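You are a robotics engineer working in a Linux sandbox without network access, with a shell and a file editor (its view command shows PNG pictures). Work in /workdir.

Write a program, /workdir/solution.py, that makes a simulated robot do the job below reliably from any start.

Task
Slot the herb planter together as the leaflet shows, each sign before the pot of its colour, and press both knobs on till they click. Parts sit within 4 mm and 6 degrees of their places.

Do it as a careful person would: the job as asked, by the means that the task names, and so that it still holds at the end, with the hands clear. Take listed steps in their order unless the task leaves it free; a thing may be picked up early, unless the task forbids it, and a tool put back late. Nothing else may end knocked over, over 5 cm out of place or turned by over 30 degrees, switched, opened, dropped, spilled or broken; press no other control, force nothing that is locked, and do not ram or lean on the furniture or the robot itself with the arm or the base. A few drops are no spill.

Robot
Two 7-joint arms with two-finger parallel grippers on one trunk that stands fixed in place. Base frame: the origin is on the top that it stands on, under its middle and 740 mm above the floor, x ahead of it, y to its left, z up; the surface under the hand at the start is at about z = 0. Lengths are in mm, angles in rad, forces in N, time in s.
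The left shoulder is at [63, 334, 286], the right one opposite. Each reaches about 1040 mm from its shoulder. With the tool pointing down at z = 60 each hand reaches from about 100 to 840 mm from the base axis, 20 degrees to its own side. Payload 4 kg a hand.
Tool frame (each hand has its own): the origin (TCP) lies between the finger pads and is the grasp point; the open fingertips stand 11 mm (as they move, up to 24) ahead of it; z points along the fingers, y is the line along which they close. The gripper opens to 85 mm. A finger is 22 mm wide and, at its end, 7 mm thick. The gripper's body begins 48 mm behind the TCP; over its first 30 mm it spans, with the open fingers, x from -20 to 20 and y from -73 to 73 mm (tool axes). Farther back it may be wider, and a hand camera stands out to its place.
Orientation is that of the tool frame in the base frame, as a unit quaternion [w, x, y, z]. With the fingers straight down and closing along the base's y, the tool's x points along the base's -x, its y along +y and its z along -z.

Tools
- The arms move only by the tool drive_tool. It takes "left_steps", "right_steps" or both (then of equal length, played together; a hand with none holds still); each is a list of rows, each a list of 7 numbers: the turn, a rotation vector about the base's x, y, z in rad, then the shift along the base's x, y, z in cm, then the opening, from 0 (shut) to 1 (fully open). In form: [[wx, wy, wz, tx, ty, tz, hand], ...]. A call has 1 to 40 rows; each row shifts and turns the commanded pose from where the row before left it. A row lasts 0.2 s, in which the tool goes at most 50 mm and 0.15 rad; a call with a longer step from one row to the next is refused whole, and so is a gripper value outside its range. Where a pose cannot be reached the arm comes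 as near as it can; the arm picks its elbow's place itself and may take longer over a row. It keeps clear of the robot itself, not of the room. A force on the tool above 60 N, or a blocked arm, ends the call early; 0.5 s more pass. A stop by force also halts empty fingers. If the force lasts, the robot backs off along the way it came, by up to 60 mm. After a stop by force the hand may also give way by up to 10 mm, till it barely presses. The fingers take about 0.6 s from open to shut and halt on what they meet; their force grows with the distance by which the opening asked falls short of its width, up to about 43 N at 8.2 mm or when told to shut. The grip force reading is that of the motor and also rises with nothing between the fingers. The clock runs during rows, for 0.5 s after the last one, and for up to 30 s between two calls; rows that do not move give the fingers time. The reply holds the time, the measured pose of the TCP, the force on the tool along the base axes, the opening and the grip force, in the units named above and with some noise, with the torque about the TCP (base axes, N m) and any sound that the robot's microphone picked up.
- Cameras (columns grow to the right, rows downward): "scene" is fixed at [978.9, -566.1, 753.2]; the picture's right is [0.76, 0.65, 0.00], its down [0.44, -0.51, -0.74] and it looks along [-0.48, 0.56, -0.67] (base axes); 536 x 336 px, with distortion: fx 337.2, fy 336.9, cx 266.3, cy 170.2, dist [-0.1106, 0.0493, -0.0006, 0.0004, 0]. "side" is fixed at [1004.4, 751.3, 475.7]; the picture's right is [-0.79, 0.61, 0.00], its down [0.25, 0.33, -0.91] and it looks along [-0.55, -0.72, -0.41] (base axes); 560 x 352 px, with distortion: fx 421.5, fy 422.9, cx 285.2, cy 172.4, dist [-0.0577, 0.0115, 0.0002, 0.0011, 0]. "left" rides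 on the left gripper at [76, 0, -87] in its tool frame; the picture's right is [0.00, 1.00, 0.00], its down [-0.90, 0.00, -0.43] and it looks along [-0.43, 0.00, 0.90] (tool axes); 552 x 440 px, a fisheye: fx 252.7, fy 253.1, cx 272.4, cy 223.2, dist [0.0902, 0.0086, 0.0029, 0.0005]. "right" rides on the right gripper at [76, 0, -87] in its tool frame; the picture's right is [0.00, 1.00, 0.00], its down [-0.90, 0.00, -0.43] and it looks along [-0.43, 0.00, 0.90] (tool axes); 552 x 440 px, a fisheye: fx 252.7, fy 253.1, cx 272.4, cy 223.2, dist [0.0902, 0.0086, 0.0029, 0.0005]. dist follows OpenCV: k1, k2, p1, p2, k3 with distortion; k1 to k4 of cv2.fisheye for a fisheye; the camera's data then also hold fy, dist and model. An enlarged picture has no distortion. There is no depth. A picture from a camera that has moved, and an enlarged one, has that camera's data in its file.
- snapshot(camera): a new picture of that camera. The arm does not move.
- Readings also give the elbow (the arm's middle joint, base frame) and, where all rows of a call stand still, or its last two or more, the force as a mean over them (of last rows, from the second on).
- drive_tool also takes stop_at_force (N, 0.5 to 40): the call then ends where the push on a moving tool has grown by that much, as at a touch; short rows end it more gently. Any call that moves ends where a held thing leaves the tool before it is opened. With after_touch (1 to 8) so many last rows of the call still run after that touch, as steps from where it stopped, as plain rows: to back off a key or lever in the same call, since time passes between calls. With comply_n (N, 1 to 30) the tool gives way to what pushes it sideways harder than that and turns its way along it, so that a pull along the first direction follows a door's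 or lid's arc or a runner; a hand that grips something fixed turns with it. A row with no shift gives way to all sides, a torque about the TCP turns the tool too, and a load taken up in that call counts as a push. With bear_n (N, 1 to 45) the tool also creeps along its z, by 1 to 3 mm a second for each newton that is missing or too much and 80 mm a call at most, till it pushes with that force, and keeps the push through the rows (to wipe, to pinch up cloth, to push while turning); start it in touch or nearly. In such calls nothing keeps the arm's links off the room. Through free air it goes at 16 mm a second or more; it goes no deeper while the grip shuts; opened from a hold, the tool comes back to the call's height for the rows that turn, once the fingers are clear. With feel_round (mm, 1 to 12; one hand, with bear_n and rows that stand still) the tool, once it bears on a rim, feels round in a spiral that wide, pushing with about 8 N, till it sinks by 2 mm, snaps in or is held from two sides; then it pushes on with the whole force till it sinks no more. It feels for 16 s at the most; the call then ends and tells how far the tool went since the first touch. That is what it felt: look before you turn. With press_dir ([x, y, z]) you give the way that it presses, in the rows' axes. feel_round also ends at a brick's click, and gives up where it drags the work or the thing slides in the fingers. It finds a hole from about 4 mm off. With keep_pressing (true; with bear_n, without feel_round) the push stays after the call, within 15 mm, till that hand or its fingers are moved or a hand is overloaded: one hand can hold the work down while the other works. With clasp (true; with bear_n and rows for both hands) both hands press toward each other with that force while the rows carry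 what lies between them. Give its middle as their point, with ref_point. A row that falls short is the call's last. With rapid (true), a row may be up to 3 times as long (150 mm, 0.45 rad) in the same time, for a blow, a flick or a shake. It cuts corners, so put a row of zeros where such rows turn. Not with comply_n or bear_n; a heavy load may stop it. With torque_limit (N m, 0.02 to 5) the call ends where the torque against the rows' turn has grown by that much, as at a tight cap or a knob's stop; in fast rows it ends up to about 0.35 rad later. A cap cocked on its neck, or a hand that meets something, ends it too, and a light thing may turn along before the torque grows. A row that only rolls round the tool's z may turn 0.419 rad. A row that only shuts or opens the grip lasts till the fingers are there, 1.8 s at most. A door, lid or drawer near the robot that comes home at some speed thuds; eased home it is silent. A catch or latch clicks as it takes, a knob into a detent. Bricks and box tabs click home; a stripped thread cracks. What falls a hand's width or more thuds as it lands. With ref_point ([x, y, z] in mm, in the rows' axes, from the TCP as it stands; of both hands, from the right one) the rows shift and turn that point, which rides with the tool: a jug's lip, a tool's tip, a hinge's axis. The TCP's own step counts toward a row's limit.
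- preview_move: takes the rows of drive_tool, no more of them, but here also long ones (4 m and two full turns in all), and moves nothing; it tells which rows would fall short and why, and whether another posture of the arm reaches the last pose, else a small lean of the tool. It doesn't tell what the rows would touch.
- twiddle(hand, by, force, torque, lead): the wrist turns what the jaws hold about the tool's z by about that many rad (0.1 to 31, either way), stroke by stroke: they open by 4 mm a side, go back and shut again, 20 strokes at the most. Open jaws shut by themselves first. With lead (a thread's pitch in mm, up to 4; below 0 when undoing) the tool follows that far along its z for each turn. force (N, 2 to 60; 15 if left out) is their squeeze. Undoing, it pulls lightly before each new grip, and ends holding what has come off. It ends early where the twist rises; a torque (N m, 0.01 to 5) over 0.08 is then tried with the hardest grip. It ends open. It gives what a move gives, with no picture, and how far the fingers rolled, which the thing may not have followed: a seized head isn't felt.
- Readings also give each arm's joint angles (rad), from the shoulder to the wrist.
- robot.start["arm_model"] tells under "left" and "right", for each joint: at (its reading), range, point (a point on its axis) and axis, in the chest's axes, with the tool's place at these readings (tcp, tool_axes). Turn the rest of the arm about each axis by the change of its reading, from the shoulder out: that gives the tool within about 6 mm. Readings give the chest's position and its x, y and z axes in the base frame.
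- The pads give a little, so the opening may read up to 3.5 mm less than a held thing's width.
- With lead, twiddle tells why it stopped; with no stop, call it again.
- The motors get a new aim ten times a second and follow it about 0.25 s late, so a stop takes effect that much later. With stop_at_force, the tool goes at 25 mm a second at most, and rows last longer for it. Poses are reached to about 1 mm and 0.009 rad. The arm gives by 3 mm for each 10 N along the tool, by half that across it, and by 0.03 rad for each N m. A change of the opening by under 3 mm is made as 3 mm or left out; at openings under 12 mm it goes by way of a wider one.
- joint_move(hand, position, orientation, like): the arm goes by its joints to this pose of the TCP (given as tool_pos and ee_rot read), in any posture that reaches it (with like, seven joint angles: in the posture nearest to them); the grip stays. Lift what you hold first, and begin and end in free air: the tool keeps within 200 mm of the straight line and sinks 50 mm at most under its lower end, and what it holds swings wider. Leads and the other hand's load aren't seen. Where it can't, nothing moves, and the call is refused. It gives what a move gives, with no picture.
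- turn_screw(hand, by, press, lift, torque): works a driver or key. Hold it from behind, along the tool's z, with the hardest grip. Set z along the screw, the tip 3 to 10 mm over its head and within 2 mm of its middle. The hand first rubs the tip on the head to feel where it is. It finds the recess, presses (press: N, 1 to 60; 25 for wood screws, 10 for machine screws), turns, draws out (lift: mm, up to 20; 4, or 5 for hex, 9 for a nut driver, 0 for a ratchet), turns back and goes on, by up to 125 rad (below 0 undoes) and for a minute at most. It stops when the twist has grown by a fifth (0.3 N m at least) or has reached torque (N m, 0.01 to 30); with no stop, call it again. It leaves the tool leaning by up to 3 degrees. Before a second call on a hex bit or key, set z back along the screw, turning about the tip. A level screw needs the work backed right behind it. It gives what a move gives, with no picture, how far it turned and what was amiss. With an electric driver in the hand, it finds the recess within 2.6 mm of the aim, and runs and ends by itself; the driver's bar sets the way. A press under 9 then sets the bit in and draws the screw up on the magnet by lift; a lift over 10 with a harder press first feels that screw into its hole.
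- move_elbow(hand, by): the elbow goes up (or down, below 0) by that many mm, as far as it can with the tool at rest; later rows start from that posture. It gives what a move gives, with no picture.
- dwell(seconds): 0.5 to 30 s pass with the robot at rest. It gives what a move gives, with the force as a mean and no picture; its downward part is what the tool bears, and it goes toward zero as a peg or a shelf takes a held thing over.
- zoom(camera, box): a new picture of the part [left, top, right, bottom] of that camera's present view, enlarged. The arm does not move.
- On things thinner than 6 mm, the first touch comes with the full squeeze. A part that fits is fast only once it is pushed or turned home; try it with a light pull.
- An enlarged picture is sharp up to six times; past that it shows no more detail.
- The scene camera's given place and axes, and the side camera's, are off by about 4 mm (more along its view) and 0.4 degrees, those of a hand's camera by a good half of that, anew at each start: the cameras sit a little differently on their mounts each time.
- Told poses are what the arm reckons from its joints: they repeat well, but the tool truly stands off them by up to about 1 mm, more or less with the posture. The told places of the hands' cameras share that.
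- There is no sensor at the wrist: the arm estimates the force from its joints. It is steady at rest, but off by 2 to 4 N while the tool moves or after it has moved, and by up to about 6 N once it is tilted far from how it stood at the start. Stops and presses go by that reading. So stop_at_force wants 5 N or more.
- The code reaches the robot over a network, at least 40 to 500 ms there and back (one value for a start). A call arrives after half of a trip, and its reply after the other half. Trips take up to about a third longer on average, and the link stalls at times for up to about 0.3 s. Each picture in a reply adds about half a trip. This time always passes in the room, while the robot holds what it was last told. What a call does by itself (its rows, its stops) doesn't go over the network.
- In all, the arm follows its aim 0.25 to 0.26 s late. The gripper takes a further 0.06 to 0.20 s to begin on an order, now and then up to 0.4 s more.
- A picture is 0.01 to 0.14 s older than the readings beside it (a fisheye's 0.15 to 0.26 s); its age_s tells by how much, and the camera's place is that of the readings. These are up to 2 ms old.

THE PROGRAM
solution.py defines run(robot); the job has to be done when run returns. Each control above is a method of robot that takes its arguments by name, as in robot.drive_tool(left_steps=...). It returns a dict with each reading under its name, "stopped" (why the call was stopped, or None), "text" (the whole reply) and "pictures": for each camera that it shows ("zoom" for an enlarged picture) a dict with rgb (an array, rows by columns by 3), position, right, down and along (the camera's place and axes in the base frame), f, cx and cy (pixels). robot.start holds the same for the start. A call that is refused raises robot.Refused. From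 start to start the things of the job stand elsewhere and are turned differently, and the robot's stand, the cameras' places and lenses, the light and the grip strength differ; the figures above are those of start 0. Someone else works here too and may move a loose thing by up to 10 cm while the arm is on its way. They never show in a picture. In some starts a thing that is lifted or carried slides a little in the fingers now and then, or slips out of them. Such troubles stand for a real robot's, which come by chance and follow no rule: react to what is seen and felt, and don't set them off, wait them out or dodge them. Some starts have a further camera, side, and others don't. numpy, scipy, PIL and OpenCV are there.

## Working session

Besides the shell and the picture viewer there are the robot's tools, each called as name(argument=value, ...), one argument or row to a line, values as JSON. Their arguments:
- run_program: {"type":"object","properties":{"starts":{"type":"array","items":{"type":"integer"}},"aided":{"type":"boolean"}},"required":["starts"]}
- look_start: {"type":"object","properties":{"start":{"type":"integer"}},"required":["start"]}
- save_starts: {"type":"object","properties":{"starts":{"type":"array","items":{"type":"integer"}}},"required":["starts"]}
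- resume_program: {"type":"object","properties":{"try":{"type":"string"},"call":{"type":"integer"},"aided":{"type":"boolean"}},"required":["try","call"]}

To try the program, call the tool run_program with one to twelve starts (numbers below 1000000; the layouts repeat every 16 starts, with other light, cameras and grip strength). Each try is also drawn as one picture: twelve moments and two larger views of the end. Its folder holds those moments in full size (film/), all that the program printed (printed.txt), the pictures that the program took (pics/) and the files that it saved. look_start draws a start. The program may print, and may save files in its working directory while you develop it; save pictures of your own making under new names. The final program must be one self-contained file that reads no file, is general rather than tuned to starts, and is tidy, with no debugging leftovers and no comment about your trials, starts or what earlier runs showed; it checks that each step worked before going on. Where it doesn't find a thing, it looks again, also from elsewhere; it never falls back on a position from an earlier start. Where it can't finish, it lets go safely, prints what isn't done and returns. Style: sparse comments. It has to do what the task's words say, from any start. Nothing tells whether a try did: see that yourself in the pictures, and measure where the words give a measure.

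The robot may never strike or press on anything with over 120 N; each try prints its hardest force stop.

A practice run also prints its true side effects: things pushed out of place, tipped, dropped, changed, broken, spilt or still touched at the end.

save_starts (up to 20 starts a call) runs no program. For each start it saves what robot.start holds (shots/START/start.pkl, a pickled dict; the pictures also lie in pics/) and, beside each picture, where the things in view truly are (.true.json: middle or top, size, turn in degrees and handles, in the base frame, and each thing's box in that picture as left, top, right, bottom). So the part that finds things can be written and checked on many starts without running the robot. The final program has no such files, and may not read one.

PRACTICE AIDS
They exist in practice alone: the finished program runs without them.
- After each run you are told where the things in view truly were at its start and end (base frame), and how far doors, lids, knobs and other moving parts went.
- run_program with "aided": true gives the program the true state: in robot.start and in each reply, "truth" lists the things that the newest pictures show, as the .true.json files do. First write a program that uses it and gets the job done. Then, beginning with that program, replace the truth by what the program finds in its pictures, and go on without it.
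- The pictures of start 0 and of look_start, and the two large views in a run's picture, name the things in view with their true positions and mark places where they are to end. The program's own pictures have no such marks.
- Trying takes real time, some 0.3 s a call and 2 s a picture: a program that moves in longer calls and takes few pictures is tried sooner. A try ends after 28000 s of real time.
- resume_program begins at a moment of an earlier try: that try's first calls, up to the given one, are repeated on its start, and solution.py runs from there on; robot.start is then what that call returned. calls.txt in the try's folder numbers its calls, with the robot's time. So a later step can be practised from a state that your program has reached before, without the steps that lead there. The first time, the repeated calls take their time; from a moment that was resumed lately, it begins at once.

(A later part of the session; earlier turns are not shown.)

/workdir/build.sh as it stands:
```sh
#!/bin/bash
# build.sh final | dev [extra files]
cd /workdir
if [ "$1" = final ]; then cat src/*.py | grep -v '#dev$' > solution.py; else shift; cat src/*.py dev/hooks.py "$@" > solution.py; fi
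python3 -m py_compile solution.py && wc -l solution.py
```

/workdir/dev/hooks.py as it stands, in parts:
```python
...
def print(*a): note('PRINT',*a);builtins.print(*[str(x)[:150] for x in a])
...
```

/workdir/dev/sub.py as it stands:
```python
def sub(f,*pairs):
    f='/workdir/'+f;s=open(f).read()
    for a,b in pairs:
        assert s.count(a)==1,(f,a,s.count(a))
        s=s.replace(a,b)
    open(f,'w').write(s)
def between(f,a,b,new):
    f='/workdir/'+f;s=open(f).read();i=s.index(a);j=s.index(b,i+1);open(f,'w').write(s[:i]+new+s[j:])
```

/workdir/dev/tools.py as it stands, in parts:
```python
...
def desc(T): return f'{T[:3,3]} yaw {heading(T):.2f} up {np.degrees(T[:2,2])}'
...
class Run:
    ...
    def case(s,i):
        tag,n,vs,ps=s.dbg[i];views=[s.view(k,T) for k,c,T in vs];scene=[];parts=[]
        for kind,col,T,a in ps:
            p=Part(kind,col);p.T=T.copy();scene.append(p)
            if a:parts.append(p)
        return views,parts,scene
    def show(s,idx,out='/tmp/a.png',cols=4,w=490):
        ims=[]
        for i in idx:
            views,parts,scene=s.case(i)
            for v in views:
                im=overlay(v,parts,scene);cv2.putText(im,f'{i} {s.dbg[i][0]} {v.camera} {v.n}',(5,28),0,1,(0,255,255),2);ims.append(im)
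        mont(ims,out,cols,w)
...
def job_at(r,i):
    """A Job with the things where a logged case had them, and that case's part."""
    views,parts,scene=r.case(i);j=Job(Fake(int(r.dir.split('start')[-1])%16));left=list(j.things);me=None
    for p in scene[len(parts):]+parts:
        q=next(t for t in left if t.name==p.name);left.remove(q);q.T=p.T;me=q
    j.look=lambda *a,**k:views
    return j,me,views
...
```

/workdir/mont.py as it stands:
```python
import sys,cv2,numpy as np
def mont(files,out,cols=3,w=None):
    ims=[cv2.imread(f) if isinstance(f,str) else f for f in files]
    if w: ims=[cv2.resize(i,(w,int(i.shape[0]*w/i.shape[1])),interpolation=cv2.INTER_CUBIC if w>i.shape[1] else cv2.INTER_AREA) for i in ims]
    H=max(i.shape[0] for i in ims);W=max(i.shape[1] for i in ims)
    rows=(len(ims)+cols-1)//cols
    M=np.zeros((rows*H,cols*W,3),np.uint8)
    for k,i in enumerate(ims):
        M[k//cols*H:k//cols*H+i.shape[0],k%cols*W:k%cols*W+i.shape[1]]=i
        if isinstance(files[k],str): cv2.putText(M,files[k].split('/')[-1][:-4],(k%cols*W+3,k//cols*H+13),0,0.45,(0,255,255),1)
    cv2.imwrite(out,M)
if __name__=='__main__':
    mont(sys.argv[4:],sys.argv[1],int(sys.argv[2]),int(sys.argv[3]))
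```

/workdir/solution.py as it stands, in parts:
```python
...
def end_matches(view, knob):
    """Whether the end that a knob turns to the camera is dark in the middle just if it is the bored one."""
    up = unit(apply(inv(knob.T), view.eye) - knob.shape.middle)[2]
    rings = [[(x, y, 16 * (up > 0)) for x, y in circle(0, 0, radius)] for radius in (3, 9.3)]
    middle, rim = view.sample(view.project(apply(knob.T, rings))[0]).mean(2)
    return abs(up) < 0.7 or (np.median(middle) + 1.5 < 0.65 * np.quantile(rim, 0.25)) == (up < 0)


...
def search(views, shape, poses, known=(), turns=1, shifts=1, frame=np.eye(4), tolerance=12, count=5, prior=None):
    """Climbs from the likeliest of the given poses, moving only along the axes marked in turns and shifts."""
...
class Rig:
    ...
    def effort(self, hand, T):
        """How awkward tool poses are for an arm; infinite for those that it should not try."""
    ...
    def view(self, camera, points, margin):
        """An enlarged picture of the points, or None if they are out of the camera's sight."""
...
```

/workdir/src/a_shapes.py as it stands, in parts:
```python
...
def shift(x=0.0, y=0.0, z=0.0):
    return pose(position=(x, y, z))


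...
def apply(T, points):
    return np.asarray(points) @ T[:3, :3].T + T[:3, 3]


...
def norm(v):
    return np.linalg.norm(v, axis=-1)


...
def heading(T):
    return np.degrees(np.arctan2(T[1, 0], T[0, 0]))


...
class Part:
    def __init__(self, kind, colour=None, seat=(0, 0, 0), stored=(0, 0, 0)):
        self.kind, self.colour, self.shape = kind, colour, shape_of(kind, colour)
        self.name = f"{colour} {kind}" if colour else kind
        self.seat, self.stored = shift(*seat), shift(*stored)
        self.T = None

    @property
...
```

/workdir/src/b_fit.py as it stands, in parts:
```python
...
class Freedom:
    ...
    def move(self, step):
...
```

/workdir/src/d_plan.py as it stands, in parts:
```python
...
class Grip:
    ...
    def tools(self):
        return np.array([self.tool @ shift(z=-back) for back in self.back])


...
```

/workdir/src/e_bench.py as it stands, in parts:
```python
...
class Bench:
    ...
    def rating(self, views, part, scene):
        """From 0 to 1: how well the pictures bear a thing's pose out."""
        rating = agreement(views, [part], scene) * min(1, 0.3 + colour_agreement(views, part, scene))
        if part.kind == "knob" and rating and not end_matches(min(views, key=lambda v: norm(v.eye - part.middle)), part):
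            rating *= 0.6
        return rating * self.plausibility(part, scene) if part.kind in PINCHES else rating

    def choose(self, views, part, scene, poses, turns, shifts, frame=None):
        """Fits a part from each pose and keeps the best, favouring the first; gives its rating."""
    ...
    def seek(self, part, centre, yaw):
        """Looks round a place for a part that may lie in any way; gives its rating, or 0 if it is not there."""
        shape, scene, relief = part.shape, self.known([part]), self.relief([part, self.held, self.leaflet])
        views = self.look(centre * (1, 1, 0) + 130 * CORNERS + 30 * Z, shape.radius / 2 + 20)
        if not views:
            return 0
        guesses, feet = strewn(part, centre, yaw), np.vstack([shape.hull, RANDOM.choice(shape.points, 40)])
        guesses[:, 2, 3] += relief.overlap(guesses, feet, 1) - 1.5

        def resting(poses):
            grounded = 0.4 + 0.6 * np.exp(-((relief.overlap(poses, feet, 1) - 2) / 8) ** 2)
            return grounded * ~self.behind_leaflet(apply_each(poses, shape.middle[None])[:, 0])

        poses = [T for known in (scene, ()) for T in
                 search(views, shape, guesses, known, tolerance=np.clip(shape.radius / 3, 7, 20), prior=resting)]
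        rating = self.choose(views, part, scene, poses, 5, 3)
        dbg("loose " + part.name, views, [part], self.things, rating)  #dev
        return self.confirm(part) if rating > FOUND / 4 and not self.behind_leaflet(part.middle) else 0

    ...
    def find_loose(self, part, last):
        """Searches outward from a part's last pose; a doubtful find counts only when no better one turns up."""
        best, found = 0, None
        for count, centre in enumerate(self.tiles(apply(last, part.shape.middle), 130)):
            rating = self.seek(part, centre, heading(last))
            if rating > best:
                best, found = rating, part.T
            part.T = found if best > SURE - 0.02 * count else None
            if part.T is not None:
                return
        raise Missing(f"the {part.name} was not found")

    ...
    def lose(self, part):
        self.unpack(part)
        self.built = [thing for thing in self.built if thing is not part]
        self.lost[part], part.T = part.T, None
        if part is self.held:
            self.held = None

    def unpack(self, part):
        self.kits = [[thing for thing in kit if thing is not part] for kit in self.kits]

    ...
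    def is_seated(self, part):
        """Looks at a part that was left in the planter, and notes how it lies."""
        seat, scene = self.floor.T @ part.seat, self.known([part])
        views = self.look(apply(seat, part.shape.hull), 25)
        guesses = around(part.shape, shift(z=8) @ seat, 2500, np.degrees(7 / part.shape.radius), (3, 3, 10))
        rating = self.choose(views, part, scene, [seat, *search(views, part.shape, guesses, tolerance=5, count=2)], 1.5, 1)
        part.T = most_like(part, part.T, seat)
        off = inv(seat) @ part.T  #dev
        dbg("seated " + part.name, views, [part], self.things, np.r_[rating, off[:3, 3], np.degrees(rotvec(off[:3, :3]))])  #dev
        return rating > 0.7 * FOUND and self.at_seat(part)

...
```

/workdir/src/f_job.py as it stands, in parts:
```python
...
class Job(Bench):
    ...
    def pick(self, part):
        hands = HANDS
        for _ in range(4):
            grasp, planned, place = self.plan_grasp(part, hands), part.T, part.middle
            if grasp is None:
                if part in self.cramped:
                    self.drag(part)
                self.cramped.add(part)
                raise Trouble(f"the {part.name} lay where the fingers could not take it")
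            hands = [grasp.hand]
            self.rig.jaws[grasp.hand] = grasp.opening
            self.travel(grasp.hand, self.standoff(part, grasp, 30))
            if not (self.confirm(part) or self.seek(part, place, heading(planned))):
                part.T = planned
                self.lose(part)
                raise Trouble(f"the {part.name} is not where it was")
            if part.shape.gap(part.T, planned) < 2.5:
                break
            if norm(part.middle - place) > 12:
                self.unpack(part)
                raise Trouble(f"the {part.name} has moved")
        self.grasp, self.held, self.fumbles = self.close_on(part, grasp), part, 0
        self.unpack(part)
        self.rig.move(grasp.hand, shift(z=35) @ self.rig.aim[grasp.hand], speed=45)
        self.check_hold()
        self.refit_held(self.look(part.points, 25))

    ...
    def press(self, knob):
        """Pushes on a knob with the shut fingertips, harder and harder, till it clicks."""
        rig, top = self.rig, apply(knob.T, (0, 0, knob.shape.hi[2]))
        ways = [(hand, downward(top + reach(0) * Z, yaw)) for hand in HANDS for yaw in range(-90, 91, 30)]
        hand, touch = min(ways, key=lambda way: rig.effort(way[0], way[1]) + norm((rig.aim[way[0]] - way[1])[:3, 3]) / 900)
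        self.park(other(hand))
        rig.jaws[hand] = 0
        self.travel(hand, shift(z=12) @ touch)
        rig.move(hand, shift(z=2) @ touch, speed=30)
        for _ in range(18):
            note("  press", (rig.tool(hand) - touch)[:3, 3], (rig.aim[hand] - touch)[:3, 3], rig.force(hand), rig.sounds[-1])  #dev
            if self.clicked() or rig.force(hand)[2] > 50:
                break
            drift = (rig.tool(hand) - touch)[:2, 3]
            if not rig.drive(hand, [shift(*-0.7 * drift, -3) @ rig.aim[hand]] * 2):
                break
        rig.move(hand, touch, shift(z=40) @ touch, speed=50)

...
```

```bash
cd /workdir && cat dev/tools.py | head -70; python3 - <<'E'
exec(open('dev/tools.py').read())
r=Run('21.206'); r.show([155,159,160],'/tmp/a.png',4,380)
E
```

```text
import sys,json,glob,pickle,time,os
sys.path.insert(0,'/workdir')
from mont import mont
for _f in sorted(glob.glob('/workdir/src/*.py')): exec(compile(open(_f).read(),_f,'exec'))
np.set_printoptions(precision=2,suppress=True,linewidth=170)
def load(f):
    p={k:(np.array(v) if isinstance(v,list) else v) for k,v in json.load(open(f[:-4]+'.json')).items()};p['rgb']=cv2.imread(f)[...,::-1];return p
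def mk(kind,c,yaw,colour=None):
    p=Part(kind,colour);p.T=shift(*c)@turn(Z,yaw);return p
def overlay(view,parts,scene=(),s=2,gam=.8):
    im=cv2.resize((255*(view.rgb[...,::-1]/255).clip(0,1)**gam).astype('u1'),None,fx=s,fy=s,interpolation=cv2.INTER_CUBIC)
    for o in outlines([view],parts,scene,1):
        off,w=o.match(.35)
        for p,k in zip(o.pixel,w/np.maximum(o.length,1e-6)):
            cv2.circle(im,tuple(np.round(((p+.5)*s-.5)*16).astype(int)),14,(0,255,0) if k>.4 else (0,0,255),-1,cv2.LINE_AA,4)
    return im
def desc(T): return f'{T[:3,3]} yaw {heading(T):.2f} up {np.degrees(T[:2,2])}'
def rect(v,T,ur,vr,s=4,grid=10,gam=.7):
    u=np.arange(ur[0],ur[1],1/s);w=np.arange(vr[1],vr[0],-1/s);uu,vv=np.meshgrid(u,w)
    im=v.sample(v.project(apply(T,np.stack([uu,vv,0*uu],-1)))[0]);im=np.ascontiguousarray((255*(im[...,::-1]/255)**gam).astype('u1'));o=im.copy()
    for a in np.arange(np.ceil(ur[0]/grid)*grid,ur[1],grid):
        x=int(round((a-ur[0])*s));cv2.line(o,(x,0),(x,9999),(255,255,0),1);cv2.putText(im,'%g'%a,(x+2,10),0,.35,(0,255,255))
    for a in np.arange(np.ceil(vr[0]/grid)*grid,vr[1],grid):
        y=int(round((vr[1]-a)*s));cv2.line(o,(0,y),(9999,y),(255,255,0),1);cv2.putText(im,'%g'%a,(0,y-2),0,.35,(0,255,255))
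    return cv2.addWeighted(im,.8,o,.2,0)
def dirs(n):
    n=str(n)
    if '/' in n: return [n]
    a,_,b=n.partition('.');return sorted(glob.glob(f'/workdir/runs/{int(a):03d}_'+(f'*start{b}' if b else '*')),key=lambda d:int(d.split('start')[-1].split('_')[0]))
class Run:
    def __init__(s,n):
        s.dir=dirs(n)[0];s.log=pickle.load(open(s.dir+'/log.pkl','rb'));s.dbg=pickle.load(open(s.dir+'/dbg.pkl','rb'))
        fs=sorted(glob.glob(s.dir+'/pics/*_zoom.png'),key=lambda f:int(os.path.basename(f).split('_')[0]))
        s.files=dict(zip([l[0] for l in s.log if l[1]=='zoom'],fs))
    def state(s,n): return next(l[3] for l in s.log[n::-1] if 'left_tool_pos' in l[3])
    def tool(s,n,h):
        st=s.state(n);w,*q=st[h+'_ee_rot'];return pose(Rotation.from_quat([*q,w]).as_matrix(),st[h+'_tool_pos'])
    def view(s,n,T=None):
        st=s.state(n);v=View(s.log[n][2]['camera'],load(s.files[n]),np.eye(4),[(gripper_shape(round(st[h+'_opening'])),s.tool(n,h)) for h in HANDS]);v.n=n
        if T is not None:v.T=T.copy()
        return v
    def case(s,i):
        tag,n,vs,ps=s.dbg[i];views=[s.view(k,T) for k,c,T in vs];scene=[];parts=[]
        for kind,col,T,a in ps:
            p=Part(kind,col);p.T=T.copy();scene.append(p)
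            if a:parts.append(p)
        return views,parts,scene
    def show(s,idx,out='/tmp/a.png',cols=4,w=490):
        ims=[]
        for i in idx:
            views,parts,scene=s.case(i)
            for v in views:
                im=overlay(v,parts,scene);cv2.putText(im,f'{i} {s.dbg[i][0]} {v.camera} {v.n}',(5,28),0,1,(0,255,255),2);ims.append(im)
        mont(ims,out,cols,w)
def note(*a): print(*a)
def dbg(tag,views,parts,scene,info=''): print(tag,np.round(info,2));LAST[:]=[views,parts,scene]
LAST=[]
class Fake:
    class Refused(Exception):pass
    def __init__(s,n=0): s.start=pickle.load(open(f'/workdir/shots/{n}/start.pkl','rb'))
def true_job(tr,n=0):
    j=Job(Fake(n));o=j.order
    for p,i in zip([j.floor,*o],[0,1,3,2,4,5,7,9,11,8,10,12,6,13,14]):
        t=tr[i];p.T=shift(*t['centre'])@turn(Z,t['yaw'])@shift(z=-p.shape.hi[2]/2)
    for k in j.kits:k[0].T=k[1].T@inv(k[1].stored)
    return j
def replay(r,i):
    """A Job whose things and pictures are those of a logged case."""
    views,parts,scene=r.case(i);j=Job(Fake());j.things=scene;j.look=lambda *a,**k:views;return j,views,parts
def true_of(r,n,p):
```

View /tmp/a.png

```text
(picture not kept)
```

```bash
cd /workdir && diff -rq src old/src_v4; python3 - <<'E'
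exec(open('dev/sub.py').read())
sub('src/a_shapes.py',("""        self.seat, self.stored = shift(*seat), shift(*stored)
        self.T = None
""","""        self.seat, self.stored = shift(*seat), shift(*stored)
        self.T, self.taken_from, self.missed_at = None, [], []
"""))
sub('src/e_bench.py',("""        rating = self.choose(views, part, scene, poses, 5, 3)
""","""        rating = self.choose(views, part, scene, poses + part.taken_from[-1:], 5, 3)
"""),("""            rating = self.seek(part, centre, heading(last))
""","""            rating = self.seek(part, centre, heading(last))
            rating *= 0.6 ** sum(norm(part.middle - place) < 30 for place in part.missed_at if rating)
"""))
sub('src/f_job.py',("""                part.T = planned
                self.lose(part)
""","""                part.T = planned
                part.missed_at.append(place)
                self.lose(part)
"""),("""        self.unpack(part)
        self.rig.move(grasp.hand, shift(z=35)""","""        self.unpack(part)
        part.taken_from.append(part.T)
        part.missed_at.clear()
        self.rig.move(grasp.hand, shift(z=35)"""))
E
sed -n 70,110p dev/tools.py; awk 'length>120 && !/#dev$/ {print FILENAME": "FNR": "length}' src/*.py; python3 -m pyflakes --version 2>/dev/null
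```

```text
def true_of(r,n,p):
    c=apply(p.T,(0,0,p.shape.hi[2]/2));t=min((t for t in r.state(n)['truth'] if p.kind in t['name'] and 'board' not in t['name']),key=lambda t:norm(c-t['centre']))
    return f"err {c-t['centre']} tilt {angle(p.T[:3,2],Z):.0f}/{t.get('tilt')}"
def job_at(r,i):
    """A Job with the things where a logged case had them, and that case's part."""
    views,parts,scene=r.case(i);j=Job(Fake(int(r.dir.split('start')[-1])%16));left=list(j.things);me=None
    for p in scene[len(parts):]+parts:
        q=next(t for t in left if t.name==p.name);left.remove(q);q.T=p.T;me=q
    j.look=lambda *a,**k:views
    return j,me,views
def last(r,tag): return max(i for i,d in enumerate(r.dbg) if d[0]==tag)
src/e_bench.py: 132: 121
src/e_bench.py: 416: 123
src/f_job.py: 207: 123
```

```bash
cd /workdir && python3 - <<'E'
exec(open('dev/tools.py').read())
r=Run('21.206')
T0=r.case(142)[1][0].T
j,me,views=job_at(r,154)
close=r.case(155)[0]
seq=[views,close]
j.look=lambda *a,**k: seq.pop(0)
me.taken_from=[T0]
print(j.seek(me,apply(T0,me.shape.middle),heading(T0)), desc(me.T), desc(T0))
E
```

```text
    choose purple sign [0.16 0.37 0.   0.17 0.38 0.09 0.43 0.28 0.41 0.66]
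loose purple sign 0.66
    choose purple sign [0.76 0.7  0.4 ]
confirm purple sign 0.76
0.7622755914639623 [581.24 361.8    6.1 ] yaw 89.71 up [ 0.12 -0.04] [582.22 361.3    6.43] yaw 90.80 up [-0.13 -0.08]
```

```bash
cd /workdir && python3 - <<'E'
exec(open('dev/sub.py').read())
sub('src/e_bench.py',("""        if part.kind == "knob" and rating and not end_matches(min(views, key=lambda v: norm(v.eye - part.middle)), part):
            rating *= 0.6
""","""        if part.kind == "knob" and rating:
            nearest = min(views, key=lambda view: norm(view.eye - part.middle))
            rating *= 1 if end_matches(nearest, part) else 0.6
"""),("""        rating = self.choose(views, part, scene, [seat, *search(views, part.shape, guesses, tolerance=5, count=2)], 1.5, 1)
""","""        poses = [seat, *search(views, part.shape, guesses, tolerance=5, count=2)]
        rating = self.choose(views, part, scene, poses, 1.5, 1)
"""))
sub('src/f_job.py',("""        hand, touch = min(ways, key=lambda way: rig.effort(way[0], way[1]) + norm((rig.aim[way[0]] - way[1])[:3, 3]) / 900)
""","""        hand, touch = ways[np.argmin([rig.effort(h, T) + norm((rig.aim[h] - T)[:3, 3]) / 900 for h, T in ways])]
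"""))
E
./build.sh final
python3 - <<'E'
import ast,re,builtins,collections
s=open('/workdir/solution.py').read();t=ast.parse(s)
words=collections.Counter(re.findall(r'[A-Za-z_]\w*',s))
defs=set()
for n in ast.walk(t):
    if isinstance(n,(ast.FunctionDef,ast.ClassDef)):defs.add(n.name)
    elif isinstance(n,ast.Name) and isinstance(n.ctx,ast.Store):defs.add(n.id)
    elif isinstance(n,ast.Attribute) and isinstance(n.ctx,ast.Store):defs.add(n.attr)
    elif isinstance(n,ast.arg):defs.add(n.arg)
    elif isinstance(n,ast.alias):defs.add(n.asname or n.name)
    elif isinstance(n,ast.ExceptHandler) and n.name:defs.add(n.name)
print('once:',[d for d in defs if words[d]<2])
print('undefined:',{n.id for n in ast.walk(t) if isinstance(n,ast.Name) and n.id not in defs and not hasattr(builtins,n.id)})
for f in ast.walk(t):
    if isinstance(f,ast.FunctionDef):
        st={n.id for n in ast.walk(f) if isinstance(n,ast.Name) and isinstance(n.ctx,ast.Store)}|{a.arg for a in f.args.args}
        ld={n.id for n in ast.walk(f) if isinstance(n,ast.Name) and isinstance(n.ctx,ast.Load)}
        u=st-ld-{'_','self'}
        if u:print('unused',f.name,u)
E
grep -nE "truth|open\(|note\(|dbg\(|#dev|pickle|imwrite|sleep" solution.py; awk 'length>120' solution.py | wc -l; grep -n "#" solution.py | cut -c1-130
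```

```text
1862 solution.py
once: ['run']
undefined: set()
0
20:# ---------------------------------------------------------------- poses (4 x 4, mm)
88:# ---------------------------------------------------------------- shapes
345:# ---------------------------------------------------------------- fitting models to pictures
555:# ---------------------------------------------------------------- searching pictures for a shape
667:# ---------------------------------------------------------------- the robot
880:# ---------------------------------------------------------------- room to move, and ways to hold
889:# The place, the line of closing, the width there, the most and the least that the fingertips
890:# reach past the place, and how much worse than the best pinch it is.
907:# How far a part that is already threaded may be left to sink by its own weight.
910:# The tool's pose is in the part's frame; the opening is the one to come with.
1146:# ---------------------------------------------------------------- where things are
1565:# ---------------------------------------------------------------- the job
```

```bash
cd /workdir && cp -r src old/src_v5 && cp solution.py old/solution_v5_final.py
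```

```text
2:- Leaflet: 1 floor, 2 two end panels, 3 two rails, 4 deck, 5 pots (green, orange, purple left->right seen from sign side), 6 signs, 7 handle bar, 8 two knobs.
3-- python3 show_truth.py lists true layouts 0..15 (shots/). mont.py OUT COLS WIDTH files.. makes montages. Only numpy/scipy/cv2/PIL, 2 cpus.
4-- zoom is cheap (0.3 s real). drive_tool returns no pictures. Both hands need equal row counts.
--
--
17:- Signs have text on both faces. Leaflet order same in layouts checked (7,10,13).
18-- b_fit.py now has Chart/search/around (global search; works for boards+floor from PARK (490,+-315,320) yaw 0 views). old/src_v1 = sources that v1.py needs. Next: src/d_*.py planner + job (direct / handover / set-down).
19-- (ctx 4) wrote src/c_rig,d_plan,e_bench,f_job. ./build.sh dev [extra] | final. Lines ending '#dev' are stripped in final. dev/tools.py: true_job(truth) makes an offline Job.
--
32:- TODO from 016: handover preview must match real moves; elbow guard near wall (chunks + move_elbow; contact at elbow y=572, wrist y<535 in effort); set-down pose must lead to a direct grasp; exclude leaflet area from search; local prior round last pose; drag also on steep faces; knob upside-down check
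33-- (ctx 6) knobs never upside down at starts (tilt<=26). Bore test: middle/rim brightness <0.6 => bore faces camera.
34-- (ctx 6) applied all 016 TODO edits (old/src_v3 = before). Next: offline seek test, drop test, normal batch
```

run_program(
  starts=[1000,1001,1002,1003,1004,1005,1006,1007,1008,1009],
)

```text
start 1000: the program ran to its end; ended at 794 s after 753 calls; force stops 0; side effects: none; picture: runs/022_start1000/film.png
truly, at the start (base frame, mm): planter floor middle [505.0, -4.0, 9.0], turned 99.0 degrees; end panel middle [434.0, 377.0, 81.0], turned 90.0 degrees; side rail middle [436.0, -302.0, 24.0], turned 94.0 degrees; end panel middle [434.0, 425.0, 81.0], turned 90.0 degrees; side rail middle [398.0, -304.0, 24.0], turned 94.0 degrees; planter deck middle [571.0, -294.0, 23.0], turned 94.0 degrees; handle bar middle [479.0, -299.0, 25.0], turned 94.0 degrees; herb pot middle [410.0, 217.0, 37.0], turned 90.0 degrees; basil sign middle [576.0, 213.0, 33.0], turned 90.0 degrees; herb pot middle [410.0, 305.0, 37.0], turned 90.0 degrees; thyme sign middle [562.0, 285.0, 33.0], turned 90.0 degrees; herb pot middle [486.0, 261.0, 37.0], turned 90.0 degrees; sage sign middle [576.0, 357.0, 33.0], turned 90.0 degrees; locking knob middle [627.0, 379.0, 15.0], turned 40.0 degrees; locking knob middle [641.0, 211.0, 11.0], turned 53.0 degrees; planter leaflet middle [216.0, 18.0, 133.0], turned 89.0 degrees
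truly, at the end (base frame, mm): planter floor middle [505.0, -4.0, 9.0], turned 99.0 degrees; end panel middle [523.0, -113.0, 82.0], turned 99.0 degrees; side rail middle [465.0, -11.0, 42.0], turned 99.0 degrees; end panel middle [488.0, 104.0, 82.0], turned 99.0 degrees; side rail middle [546.0, 2.0, 42.0], turned 99.0 degrees; planter deck middle [506.0, -5.0, 63.0], turned 99.0 degrees; handle bar middle [506.0, -5.0, 143.0], turned 99.0 degrees; herb pot middle [511.0, -72.0, 49.0], turned 70.0 degrees; basil sign middle [548.0, -67.0, 63.0], turned 99.0 degrees; herb pot middle [500.0, -6.0, 49.0], turned 69.0 degrees; thyme sign middle [537.0, 1.0, 63.0], turned 99.0 degrees; herb pot middle [489.0, 61.0, 49.0], turned 54.0 degrees; sage sign middle [526.0, 67.0, 63.0], turned 99.0 degrees; locking knob middle [523.0, -113.0, 156.0], turned -25.0 degrees; locking knob middle [488.0, 104.0, 156.0], turned 14.0 degrees; pot board middle [499.0, 314.0, 14.0], turned 90.0 degrees
The planter is assembled and both knobs have clicked.

start 1001: the program ran to its end; ended at 1040 s after 730 calls; force stops 0; side effects: none; picture: runs/022_start1001/film.png
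truly, at the start (base frame, mm): planter floor middle [574.0, -7.0, 9.0], turned 72.0 degrees; end panel middle [494.0, 365.0, 81.0], turned 90.0 degrees; side rail middle [481.0, -304.0, 24.0], turned 84.0 degrees; end panel middle [494.0, 413.0, 81.0], turned 90.0 degrees; side rail middle [443.0, -300.0, 24.0], turned 84.0 degrees; planter deck middle [616.0, -318.0, 23.0], turned 84.0 degrees; handle bar middle [524.0, -309.0, 25.0], turned 84.0 degrees; herb pot middle [472.0, 205.0, 37.0], turned 90.0 degrees; basil sign middle [638.0, 202.0, 33.0], turned 90.0 degrees; herb pot middle [471.0, 293.0, 37.0], turned 90.0 degrees; thyme sign middle [623.0, 274.0, 33.0], turned 90.0 degrees; herb pot middle [547.0, 249.0, 37.0], turned 90.0 degrees; sage sign middle [637.0, 346.0, 33.0], turned 90.0 degrees; locking knob middle [601.0, 399.0, 15.0], turned -9.0 degrees; locking knob middle [563.0, 459.0, 9.0], turned -99.0 degrees; planter leaflet middle [249.0, -50.0, 133.0], turned 75.0 degrees
truly, at the end (base frame, mm): planter floor middle [574.0, -7.0, 9.0], turned 72.0 degrees; end panel middle [539.0, -112.0, 82.0], turned 72.0 degrees; side rail middle [535.0, 5.0, 42.0], turned 71.0 degrees; end panel middle [609.0, 97.0, 82.0], turned 72.0 degrees; side rail middle [613.0, -21.0, 42.0], turned 72.0 degrees; planter deck middle [574.0, -7.0, 63.0], turned 72.0 degrees; handle bar middle [574.0, -7.0, 143.0], turned 71.0 degrees; herb pot middle [548.0, -70.0, 49.0], turned 27.0 degrees; basil sign middle [583.0, -82.0, 63.0], turned 72.0 degrees; herb pot middle [569.0, -5.0, 49.0], turned 42.0 degrees; thyme sign middle [604.0, -17.0, 63.0], turned 72.0 degrees; herb pot middle [590.0, 60.0, 49.0], turned 27.0 degrees; sage sign middle [625.0, 47.0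, 63.0], turned 72.0 degrees; locking knob middle [609.0, 97.0, 156.0], turned -21.0 degrees; locking knob middle [539.0, -112.0, 156.0], turned 154.0 degrees; rail board middle [556.0, -312.0, 10.0], turned 84.0 degrees
The planter is assembled and both knobs have clicked.

start 1002: the program ran to its end; ended at 983 s after 790 calls; force stops 0; side effects: none; picture: runs/022_start1002/film.png
truly, at the start (base frame, mm): planter floor middle [513.0, 37.0, 9.0], turned 92.0 degrees; end panel middle [434.0, 377.0, 81.0], turned 90.0 degrees; side rail middle [449.0, -261.0, 24.0], turned 88.0 degrees; end panel middle [434.0, 425.0, 81.0], turned 90.0 degrees; side rail middle [411.0, -260.0, 24.0], turned 88.0 degrees; planter deck middle [584.0, -265.0, 23.0], turned 88.0 degrees; handle bar middle [492.0, -263.0, 25.0], turned 88.0 degrees; herb pot middle [410.0, 217.0, 37.0], turned 90.0 degrees; basil sign middle [576.0, 213.0, 33.0], turned 90.0 degrees; herb pot middle [410.0, 305.0, 37.0], turned 90.0 degrees; thyme sign middle [562.0, 285.0, 33.0], turned 90.0 degrees; herb pot middle [486.0, 261.0, 37.0], turned 90.0 degrees; sage sign middle [576.0, 357.0, 33.0], turned 90.0 degrees; locking knob middle [437.0, 461.0, 11.0], turned -8.0 degrees; locking knob middle [608.0, 433.0, 15.0], turned 31.0 degrees; pot board middle [500.0, 315.0, 14.0], turned 90.0 degrees
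truly, at the end (base frame, mm): planter floor middle [513.0, 37.0, 9.0], turned 92.0 degrees; end panel middle [516.0, -73.0, 82.0], turned 92.0 degrees; side rail middle [472.0, 36.0, 42.0], turned 92.0 degrees; end panel middle [510.0, 147.0, 82.0], turned 92.0 degrees; side rail middle [554.0, 38.0, 42.0], turned 92.0 degrees; planter deck middle [513.0, 37.0, 63.0], turned 92.0 degrees; handle bar middle [513.0, 37.0, 143.0], turned 91.0 degrees; herb pot middle [509.0, -31.0, 49.0], turned 47.0 degrees; basil sign middle [546.0, -30.0, 63.0], turned 92.0 degrees; herb pot middle [507.0, 37.0, 49.0], turned 46.0 degrees; thyme sign middle [544.0, 38.0, 63.0], turned 92.0 degrees; herb pot middle [505.0, 105.0, 49.0], turned 29.0 degrees; sage sign middle [542.0, 106.0, 63.0], turned 92.0 degrees; locking knob middle [510.0, 147.0, 156.0], turned -95.0 degrees; locking knob middle [516.0, -73.0, 156.0], turned -24.0 degrees; pot board middle [500.0, 315.0, 14.0], turned 90.0 degrees
purple pot: the purple pot has moved
The planter is assembled and both knobs have clicked.

start 1003: the program ran to its end; ended at 897 s after 739 calls; force stops 0; side effects: none; picture: runs/022_start1003/film.png
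truly, at the start (base frame, mm): planter floor middle [511.0, 37.0, 9.0], turned 89.0 degrees; end panel middle [434.0, 377.0, 81.0], turned 90.0 degrees; side rail middle [442.0, -297.0, 24.0], turned 86.0 degrees; end panel middle [434.0, 425.0, 81.0], turned 90.0 degrees; side rail middle [405.0, -294.0, 24.0], turned 86.0 degrees; planter deck middle [577.0, -305.0, 23.0], turned 86.0 degrees; handle bar middle [485.0, -299.0, 25.0], turned 86.0 degrees; herb pot middle [410.0, 217.0, 37.0], turned 90.0 degrees; basil sign middle [576.0, 213.0, 33.0], turned 90.0 degrees; herb pot middle [410.0, 305.0, 37.0], turned 90.0 degrees; thyme sign middle [562.0, 285.0, 33.0], turned 90.0 degrees; herb pot middle [486.0, 261.0, 37.0], turned 90.0 degrees; sage sign middle [576.0, 357.0, 33.0], turned 90.0 degrees; locking knob middle [591.0, 456.0, 12.0], turned 84.0 degrees; locking knob middle [652.0, 437.0, 9.0], turned -147.0 degrees; planter leaflet middle [229.0, 2.0, 133.0], turned 97.0 degrees
truly, at the end (base frame, mm): planter floor middle [511.0, 37.0, 9.0], turned 89.0 degrees; end panel middle [510.0, -73.0, 82.0], turned 89.0 degrees; side rail middle [471.0, 38.0, 42.0], turned 89.0 degrees; end panel middle [513.0, 147.0, 82.0], turned 89.0 degrees; side rail middle [553.0, 36.0, 42.0], turned 89.0 degrees; planter deck middle [511.0, 38.0, 63.0], turned 89.0 degrees; handle bar middle [512.0, 37.0, 143.0], turned 89.0 degrees; herb pot middle [503.0, -30.0, 49.0], turned 59.0 degrees; basil sign middle [541.0, -31.0, 63.0], turned 89.0 degrees; herb pot middle [505.0, 37.0, 49.0], turned 59.0 degrees; thyme sign middle [542.0, 37.0, 63.0], turned 89.0 degrees; herb pot middle [505.0, 105.0, 49.0], turned 44.0 degrees; sage sign middle [543.0, 105.0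, 63.0], turned 89.0 degrees; locking knob middle [513.0, 147.0, 156.0], turned -38.0 degrees; locking knob middle [510.0, -73.0, 156.0], turned 160.0 degrees; pot board middle [503.0, 315.0, 14.0], turned 89.0 degrees
The planter is assembled and both knobs have clicked.

start 1004: the program ran to its end; ended at 664 s after 727 calls; force stops 0; side effects: none; picture: runs/022_start1004/film.png
truly, at the start (base frame, mm): planter floor middle [413.0, 30.0, 9.0], turned 93.0 degrees; end panel middle [384.0, 383.0, 81.0], turned 86.0 degrees; side rail middle [381.0, -257.0, 24.0], turned 89.0 degrees; end panel middle [387.0, 431.0, 81.0], turned 86.0 degrees; side rail middle [343.0, -256.0, 24.0], turned 89.0 degrees; planter deck middle [516.0, -259.0, 23.0], turned 89.0 degrees; handle bar middle [424.0, -258.0, 25.0], turned 89.0 degrees; herb pot middle [350.0, 225.0, 37.0], turned 86.0 degrees; basil sign middle [515.0, 210.0, 33.0], turned 86.0 degrees; herb pot middle [355.0, 312.0, 37.0], turned 86.0 degrees; thyme sign middle [506.0, 282.0, 33.0], turned 86.0 degrees; herb pot middle [428.0, 263.0, 37.0], turned 86.0 degrees; sage sign middle [525.0, 353.0, 33.0], turned 86.0 degrees; locking knob middle [550.0, 430.0, 15.0], turned 14.0 degrees; locking knob middle [466.0, 376.0, 15.0], turned 162.0 degrees; planter leaflet middle [174.0, -46.0, 133.0], turned 91.0 degrees
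truly, at the end (base frame, mm): planter floor middle [412.0, 30.0, 9.0], turned 93.0 degrees; end panel middle [418.0, -80.0, 82.0], turned 93.0 degrees; side rail middle [372.0, 27.0, 42.0], turned 93.0 degrees; end panel middle [407.0, 139.0, 82.0], turned 93.0 degrees; side rail middle [453.0, 32.0, 42.0], turned 93.0 degrees; planter deck middle [412.0, 29.0, 63.0], turned 93.0 degrees; handle bar middle [412.0, 30.0, 143.0], turned 93.0 degrees; herb pot middle [410.0, -39.0, 49.0], turned 48.0 degrees; basil sign middle [446.0, -37.0, 63.0], turned 93.0 degrees; herb pot middle [406.0, 29.0, 49.0], turned 48.0 degrees; thyme sign middle [443.0, 31.0, 63.0], turned 93.0 degrees; herb pot middle [403.0, 97.0, 49.0], turned 33.0 degrees; sage sign middle [440.0, 99.0, 63.0], turned 93.0 degrees; locking knob middle [407.0, 139.0, 156.0], turned -50.0 degrees; locking knob middle [418.0, -80.0, 156.0], turned 111.0 degrees; pot board middle [445.0, 316.0, 14.0], turned 86.0 degrees
The planter is assembled and both knobs have clicked.

start 1005: the program ran to its end; ended at 849 s after 730 calls; force stops 0; side effects: none; picture: runs/022_start1005/film.png
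truly, at the start (base frame, mm): planter floor middle [565.0, 30.0, 9.0], turned 93.0 degrees; end panel middle [426.0, 388.0, 81.0], turned 89.0 degrees; side rail middle [431.0, -272.0, 24.0], turned 88.0 degrees; end panel middle [427.0, 436.0, 81.0], turned 89.0 degrees; side rail middle [393.0, -271.0, 24.0], turned 88.0 degrees; planter deck middle [567.0, -276.0, 23.0], turned 88.0 degrees; handle bar middle [474.0, -273.0, 25.0], turned 88.0 degrees; herb pot middle [401.0, 228.0, 37.0], turned 89.0 degrees; basil sign middle [567.0, 222.0, 33.0], turned 89.0 degrees; herb pot middle [401.0, 316.0, 37.0], turned 89.0 degrees; thyme sign middle [553.0, 294.0, 33.0], turned 89.0 degrees; herb pot middle [477.0, 271.0, 37.0], turned 89.0 degrees; sage sign middle [568.0, 366.0, 33.0], turned 89.0 degrees; locking knob middle [552.0, 435.0, 15.0], turned -133.0 degrees; locking knob middle [640.0, 458.0, 9.0], turned -26.0 degrees; planter leaflet middle [183.0, -24.0, 133.0], turned 91.0 degrees
truly, at the end (base frame, mm): planter floor middle [565.0, 30.0, 9.0], turned 93.0 degrees; end panel middle [571.0, -80.0, 82.0], turned 93.0 degrees; side rail middle [524.0, 28.0, 42.0], turned 93.0 degrees; end panel middle [559.0, 140.0, 82.0], turned 93.0 degrees; side rail middle [606.0, 32.0, 42.0], turned 93.0 degrees; planter deck middle [566.0, 30.0, 63.0], turned 93.0 degrees; handle bar middle [565.0, 30.0, 143.0], turned 93.0 degrees; herb pot middle [563.0, -38.0, 49.0], turned 64.0 degrees; basil sign middle [600.0, -36.0, 63.0], turned 93.0 degrees; herb pot middle [559.0, 29.0, 49.0], turned 48.0 degrees; thyme sign middle [597.0, 32.0, 63.0], turned 93.0 degrees; herb pot middle [556.0, 98.0, 49.0], turned 48.0 degrees; sage sign middle [593.0,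 100.0, 63.0], turned 93.0 degrees; locking knob middle [559.0, 140.0, 156.0], turned -159.0 degrees; locking knob middle [571.0, -80.0, 156.0], turned -46.0 degrees; pot board middle [491.0, 324.0, 14.0], turned 89.0 degrees
The planter is assembled and both knobs have clicked.

start 1006: the program ran to its end; ended at 964 s after 795 calls; force stops 0; side effects: none; picture: runs/022_start1006/film.png
truly, at the start (base frame, mm): planter floor middle [495.0, 16.0, 9.0], turned 119.0 degrees; end panel middle [440.0, 379.0, 81.0], turned 91.0 degrees; side rail middle [445.0, -280.0, 24.0], turned 84.0 degrees; end panel middle [440.0, 427.0, 81.0], turned 91.0 degrees; side rail middle [407.0, -277.0, 24.0], turned 84.0 degrees; planter deck middle [579.0, -293.0, 23.0], turned 84.0 degrees; handle bar middle [487.0, -284.0, 25.0], turned 84.0 degrees; herb pot middle [418.0, 219.0, 37.0], turned 91.0 degrees; basil sign middle [584.0, 216.0, 33.0], turned 91.0 degrees; herb pot middle [417.0, 307.0, 37.0], turned 91.0 degrees; thyme sign middle [569.0, 288.0, 33.0], turned 91.0 degrees; herb pot middle [494.0, 263.0, 37.0], turned 91.0 degrees; sage sign middle [583.0, 360.0, 33.0], turned 91.0 degrees; locking knob middle [632.0, 457.0, 12.0], turned -37.0 degrees; locking knob middle [536.0, 393.0, 15.0], turned -138.0 degrees; planter leaflet middle [190.0, 61.0, 133.0], turned 89.0 degrees
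truly, at the end (base frame, mm): planter floor middle [495.0, 16.0, 9.0], turned 119.0 degrees; end panel middle [548.0, -80.0, 82.0], turned 119.0 degrees; side rail middle [459.0, -3.0, 42.0], turned 119.0 degrees; end panel middle [442.0, 113.0, 82.0], turned 119.0 degrees; side rail middle [531.0, 37.0, 42.0], turned 119.0 degrees; planter deck middle [495.0, 17.0, 63.0], turned 119.0 degrees; handle bar middle [495.0, 17.0, 143.0], turned 119.0 degrees; herb pot middle [523.0, -46.0, 49.0], turned 59.0 degrees; basil sign middle [555.0, -28.0, 63.0], turned 119.0 degrees; herb pot middle [490.0, 13.0, 49.0], turned 55.0 degrees; thyme sign middle [522.0, 32.0, 63.0], turned 119.0 degrees; herb pot middle [457.0, 73.0, 49.0], turned 59.0 degrees; sage sign middle [489.0, 91.0, 63.0], turned 119.0 degrees; locking knob middle [442.0, 113.0, 156.0], turned -132.0 degrees; locking knob middle [548.0, -80.0, 156.0], turned 123.0 degrees; pot board middle [507.0, 317.0, 14.0], turned 91.0 degrees
knob: stopped in row 10 (left hand): the held thing left the tool; the commanded pose is now the measured one
The planter is assembled and both knobs have clicked.

start 1007: the program ran to its end; ended at 870 s after 976 calls; force stops 0; side effects: none; picture: runs/022_start1007/film.png
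truly, at the start (base frame, mm): planter floor middle [492.0, 5.0, 9.0], turned 96.0 degrees; end panel middle [484.0, 377.0, 81.0], turned 92.0 degrees; side rail middle [503.0, -292.0, 24.0], turned 93.0 degrees; end panel middle [482.0, 425.0, 81.0], turned 92.0 degrees; side rail middle [465.0, -294.0, 24.0], turned 93.0 degrees; planter deck middle [638.0, -284.0, 23.0], turned 93.0 degrees; handle bar middle [546.0, -289.0, 25.0], turned 93.0 degrees; herb pot middle [467.0, 216.0, 37.0], turned 92.0 degrees; basil sign middle [633.0, 219.0, 33.0], turned 92.0 degrees; herb pot middle [463.0, 304.0, 37.0], turned 92.0 degrees; thyme sign middle [616.0, 291.0, 33.0], turned 92.0 degrees; herb pot middle [541.0, 263.0, 37.0], turned 92.0 degrees; sage sign middle [627.0, 363.0, 33.0], turned 92.0 degrees; locking knob middle [652.0, 391.0, 15.0], turned -173.0 degrees; locking knob middle [652.0, 452.0, 15.0], turned -129.0 degrees; planter leaflet middle [234.0, 50.0, 133.0], turned 81.0 degrees
truly, at the end (base frame, mm): planter floor middle [492.0, 5.0, 9.0], turned 96.0 degrees; end panel middle [503.0, -105.0, 82.0], turned 96.0 degrees; side rail middle [451.0, 1.0, 42.0], turned 96.0 degrees; end panel middle [481.0, 114.0, 82.0], turned 96.0 degrees; side rail middle [533.0, 9.0, 42.0], turned 96.0 degrees; planter deck middle [492.0, 5.0, 63.0], turned 96.0 degrees; handle bar middle [492.0, 5.0, 143.0], turned 96.0 degrees; herb pot middle [493.0, -63.0, 49.0], turned 50.0 degrees; basil sign middle [530.0, -60.0, 63.0], turned 96.0 degrees; herb pot middle [486.0, 5.0, 49.0], turned 66.0 degrees; thyme sign middle [522.0, 8.0, 63.0], turned 96.0 degrees; herb pot middle [480.0, 72.0, 49.0], turned 50.0 degrees; sage sign middle [516.0, 76.0,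 63.0], turned 96.0 degrees; locking knob middle [503.0, -105.0, 156.0], turned 146.0 degrees; locking knob middle [481.0, 115.0, 156.0], turned 107.0 degrees; pot board middle [552.0, 318.0, 14.0], turned 92.0 degrees
panel: stopped in row 9 (left hand): the held thing left the tool; the commanded pose is now the measured one
knob: stopped in row 20 (left hand): the held thing left the tool; the commanded pose is now the measured one
The planter is assembled and both knobs have clicked.

start 1008: the program ran to its end; ended at 884 s after 801 calls; force stops 0; side effects: none; picture: runs/022_start1008/film.png
truly, at the start (base frame, mm): planter floor middle [435.0, -26.0, 9.0], turned 90.0 degrees; end panel middle [427.0, 384.0, 81.0], turned 86.0 degrees; side rail middle [445.0, -304.0, 24.0], turned 89.0 degrees; end panel middle [431.0, 432.0, 81.0], turned 86.0 degrees; side rail middle [407.0, -303.0, 24.0], turned 89.0 degrees; planter deck middle [580.0, -307.0, 23.0], turned 89.0 degrees; handle bar middle [488.0, -305.0, 25.0], turned 89.0 degrees; herb pot middle [391.0, 226.0, 37.0], turned 86.0 degrees; basil sign middle [556.0, 210.0, 33.0], turned 86.0 degrees; herb pot middle [398.0, 314.0, 37.0], turned 86.0 degrees; thyme sign middle [548.0, 282.0, 33.0], turned 86.0 degrees; herb pot middle [470.0, 264.0, 37.0], turned 86.0 degrees; sage sign middle [567.0, 353.0, 33.0], turned 86.0 degrees; locking knob middle [642.0, 324.0, 9.0], turned -39.0 degrees; locking knob middle [539.0, 439.0, 15.0], turned 167.0 degrees; pot board middle [488.0, 317.0, 14.0], turned 86.0 degrees
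truly, at the end (base frame, mm): planter floor middle [435.0, -26.0, 9.0], turned 90.0 degrees; end panel middle [435.0, -136.0, 82.0], turned 90.0 degrees; side rail middle [394.0, -26.0, 42.0], turned 90.0 degrees; end panel middle [436.0, 84.0, 82.0], turned 90.0 degrees; side rail middle [476.0, -26.0, 42.0], turned 90.0 degrees; planter deck middle [436.0, -26.0, 63.0], turned 90.0 degrees; handle bar middle [435.0, -26.0, 143.0], turned 90.0 degrees; herb pot middle [430.0, -93.0, 49.0], turned 45.0 degrees; basil sign middle [467.0, -94.0, 63.0], turned 90.0 degrees; herb pot middle [430.0, -26.0, 49.0], turned 44.0 degrees; thyme sign middle [467.0, -25.0, 63.0], turned 90.0 degrees; herb pot middle [430.0, 42.0, 49.0], turned 30.0 degrees; sage sign middle [467.0, 42.0, 63.0], turned 90.0 degrees; locking knob middle [435.0, -136.0, 156.0], turned -84.0 degrees; locking knob middle [436.0, 84.0, 156.0], turned 117.0 degrees; pot board middle [488.0, 317.0, 14.0], turned 85.0 degrees
orange sign: stopped in row 12 (left hand): the held thing left the tool; the commanded pose is now the measured one
The planter is assembled and both knobs have clicked.

start 1009: the program ran to its end; ended at 943 s after 725 calls; force stops 0; side effects: none; picture: runs/022_start1009/film.png
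truly, at the start (base frame, mm): planter floor middle [495.0, 29.0, 9.0], turned 66.0 degrees; end panel middle [431.0, 381.0, 81.0], turned 93.0 degrees; side rail middle [445.0, -282.0, 24.0], turned 95.0 degrees; end panel middle [428.0, 429.0, 81.0], turned 93.0 degrees; side rail middle [407.0, -286.0, 24.0], turned 95.0 degrees; planter deck middle [579.0, -271.0, 23.0], turned 95.0 degrees; handle bar middle [488.0, -279.0, 25.0], turned 95.0 degrees; herb pot middle [415.0, 220.0, 37.0], turned 93.0 degrees; basil sign middle [581.0, 225.0, 33.0], turned 93.0 degrees; herb pot middle [411.0, 308.0, 37.0], turned 93.0 degrees; thyme sign middle [564.0, 296.0, 33.0], turned 93.0 degrees; herb pot middle [489.0, 268.0, 37.0], turned 93.0 degrees; sage sign middle [574.0, 368.0, 33.0], turned 93.0 degrees; locking knob middle [638.0, 394.0, 11.0], turned 116.0 degrees; locking knob middle [562.0, 427.0, 15.0], turned -142.0 degrees; pot board middle [500.0, 322.0, 14.0], turned 93.0 degrees
truly, at the end (base frame, mm): planter floor middle [495.0, 29.0, 9.0], turned 67.0 degrees; end panel middle [452.0, -72.0, 82.0], turned 67.0 degrees; side rail middle [458.0, 45.0, 42.0], turned 67.0 degrees; end panel middle [540.0, 130.0, 82.0], turned 67.0 degrees; side rail middle [533.0, 13.0, 42.0], turned 67.0 degrees; planter deck middle [496.0, 29.0, 63.0], turned 67.0 degrees; handle bar middle [496.0, 29.0, 143.0], turned 66.0 degrees; herb pot middle [464.0, -31.0, 49.0], turned 96.0 degrees; basil sign middle [498.0, -46.0, 63.0], turned 67.0 degrees; herb pot middle [491.0, 31.0, 49.0], turned 51.0 degrees; thyme sign middle [525.0, 17.0, 63.0], turned 66.0 degrees; herb pot middle [517.0, 93.0, 49.0], turned 22.0 degrees; sage sign middle [552.0, 79.0,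 63.0], turned 67.0 degrees; locking knob middle [540.0, 130.0, 156.0], turned 100.0 degrees; locking knob middle [452.0, -72.0, 156.0], turned 162.0 degrees; pot board middle [500.0, 322.0, 14.0], turned 93.0 degrees
The planter is assembled and both knobs have clicked.
```

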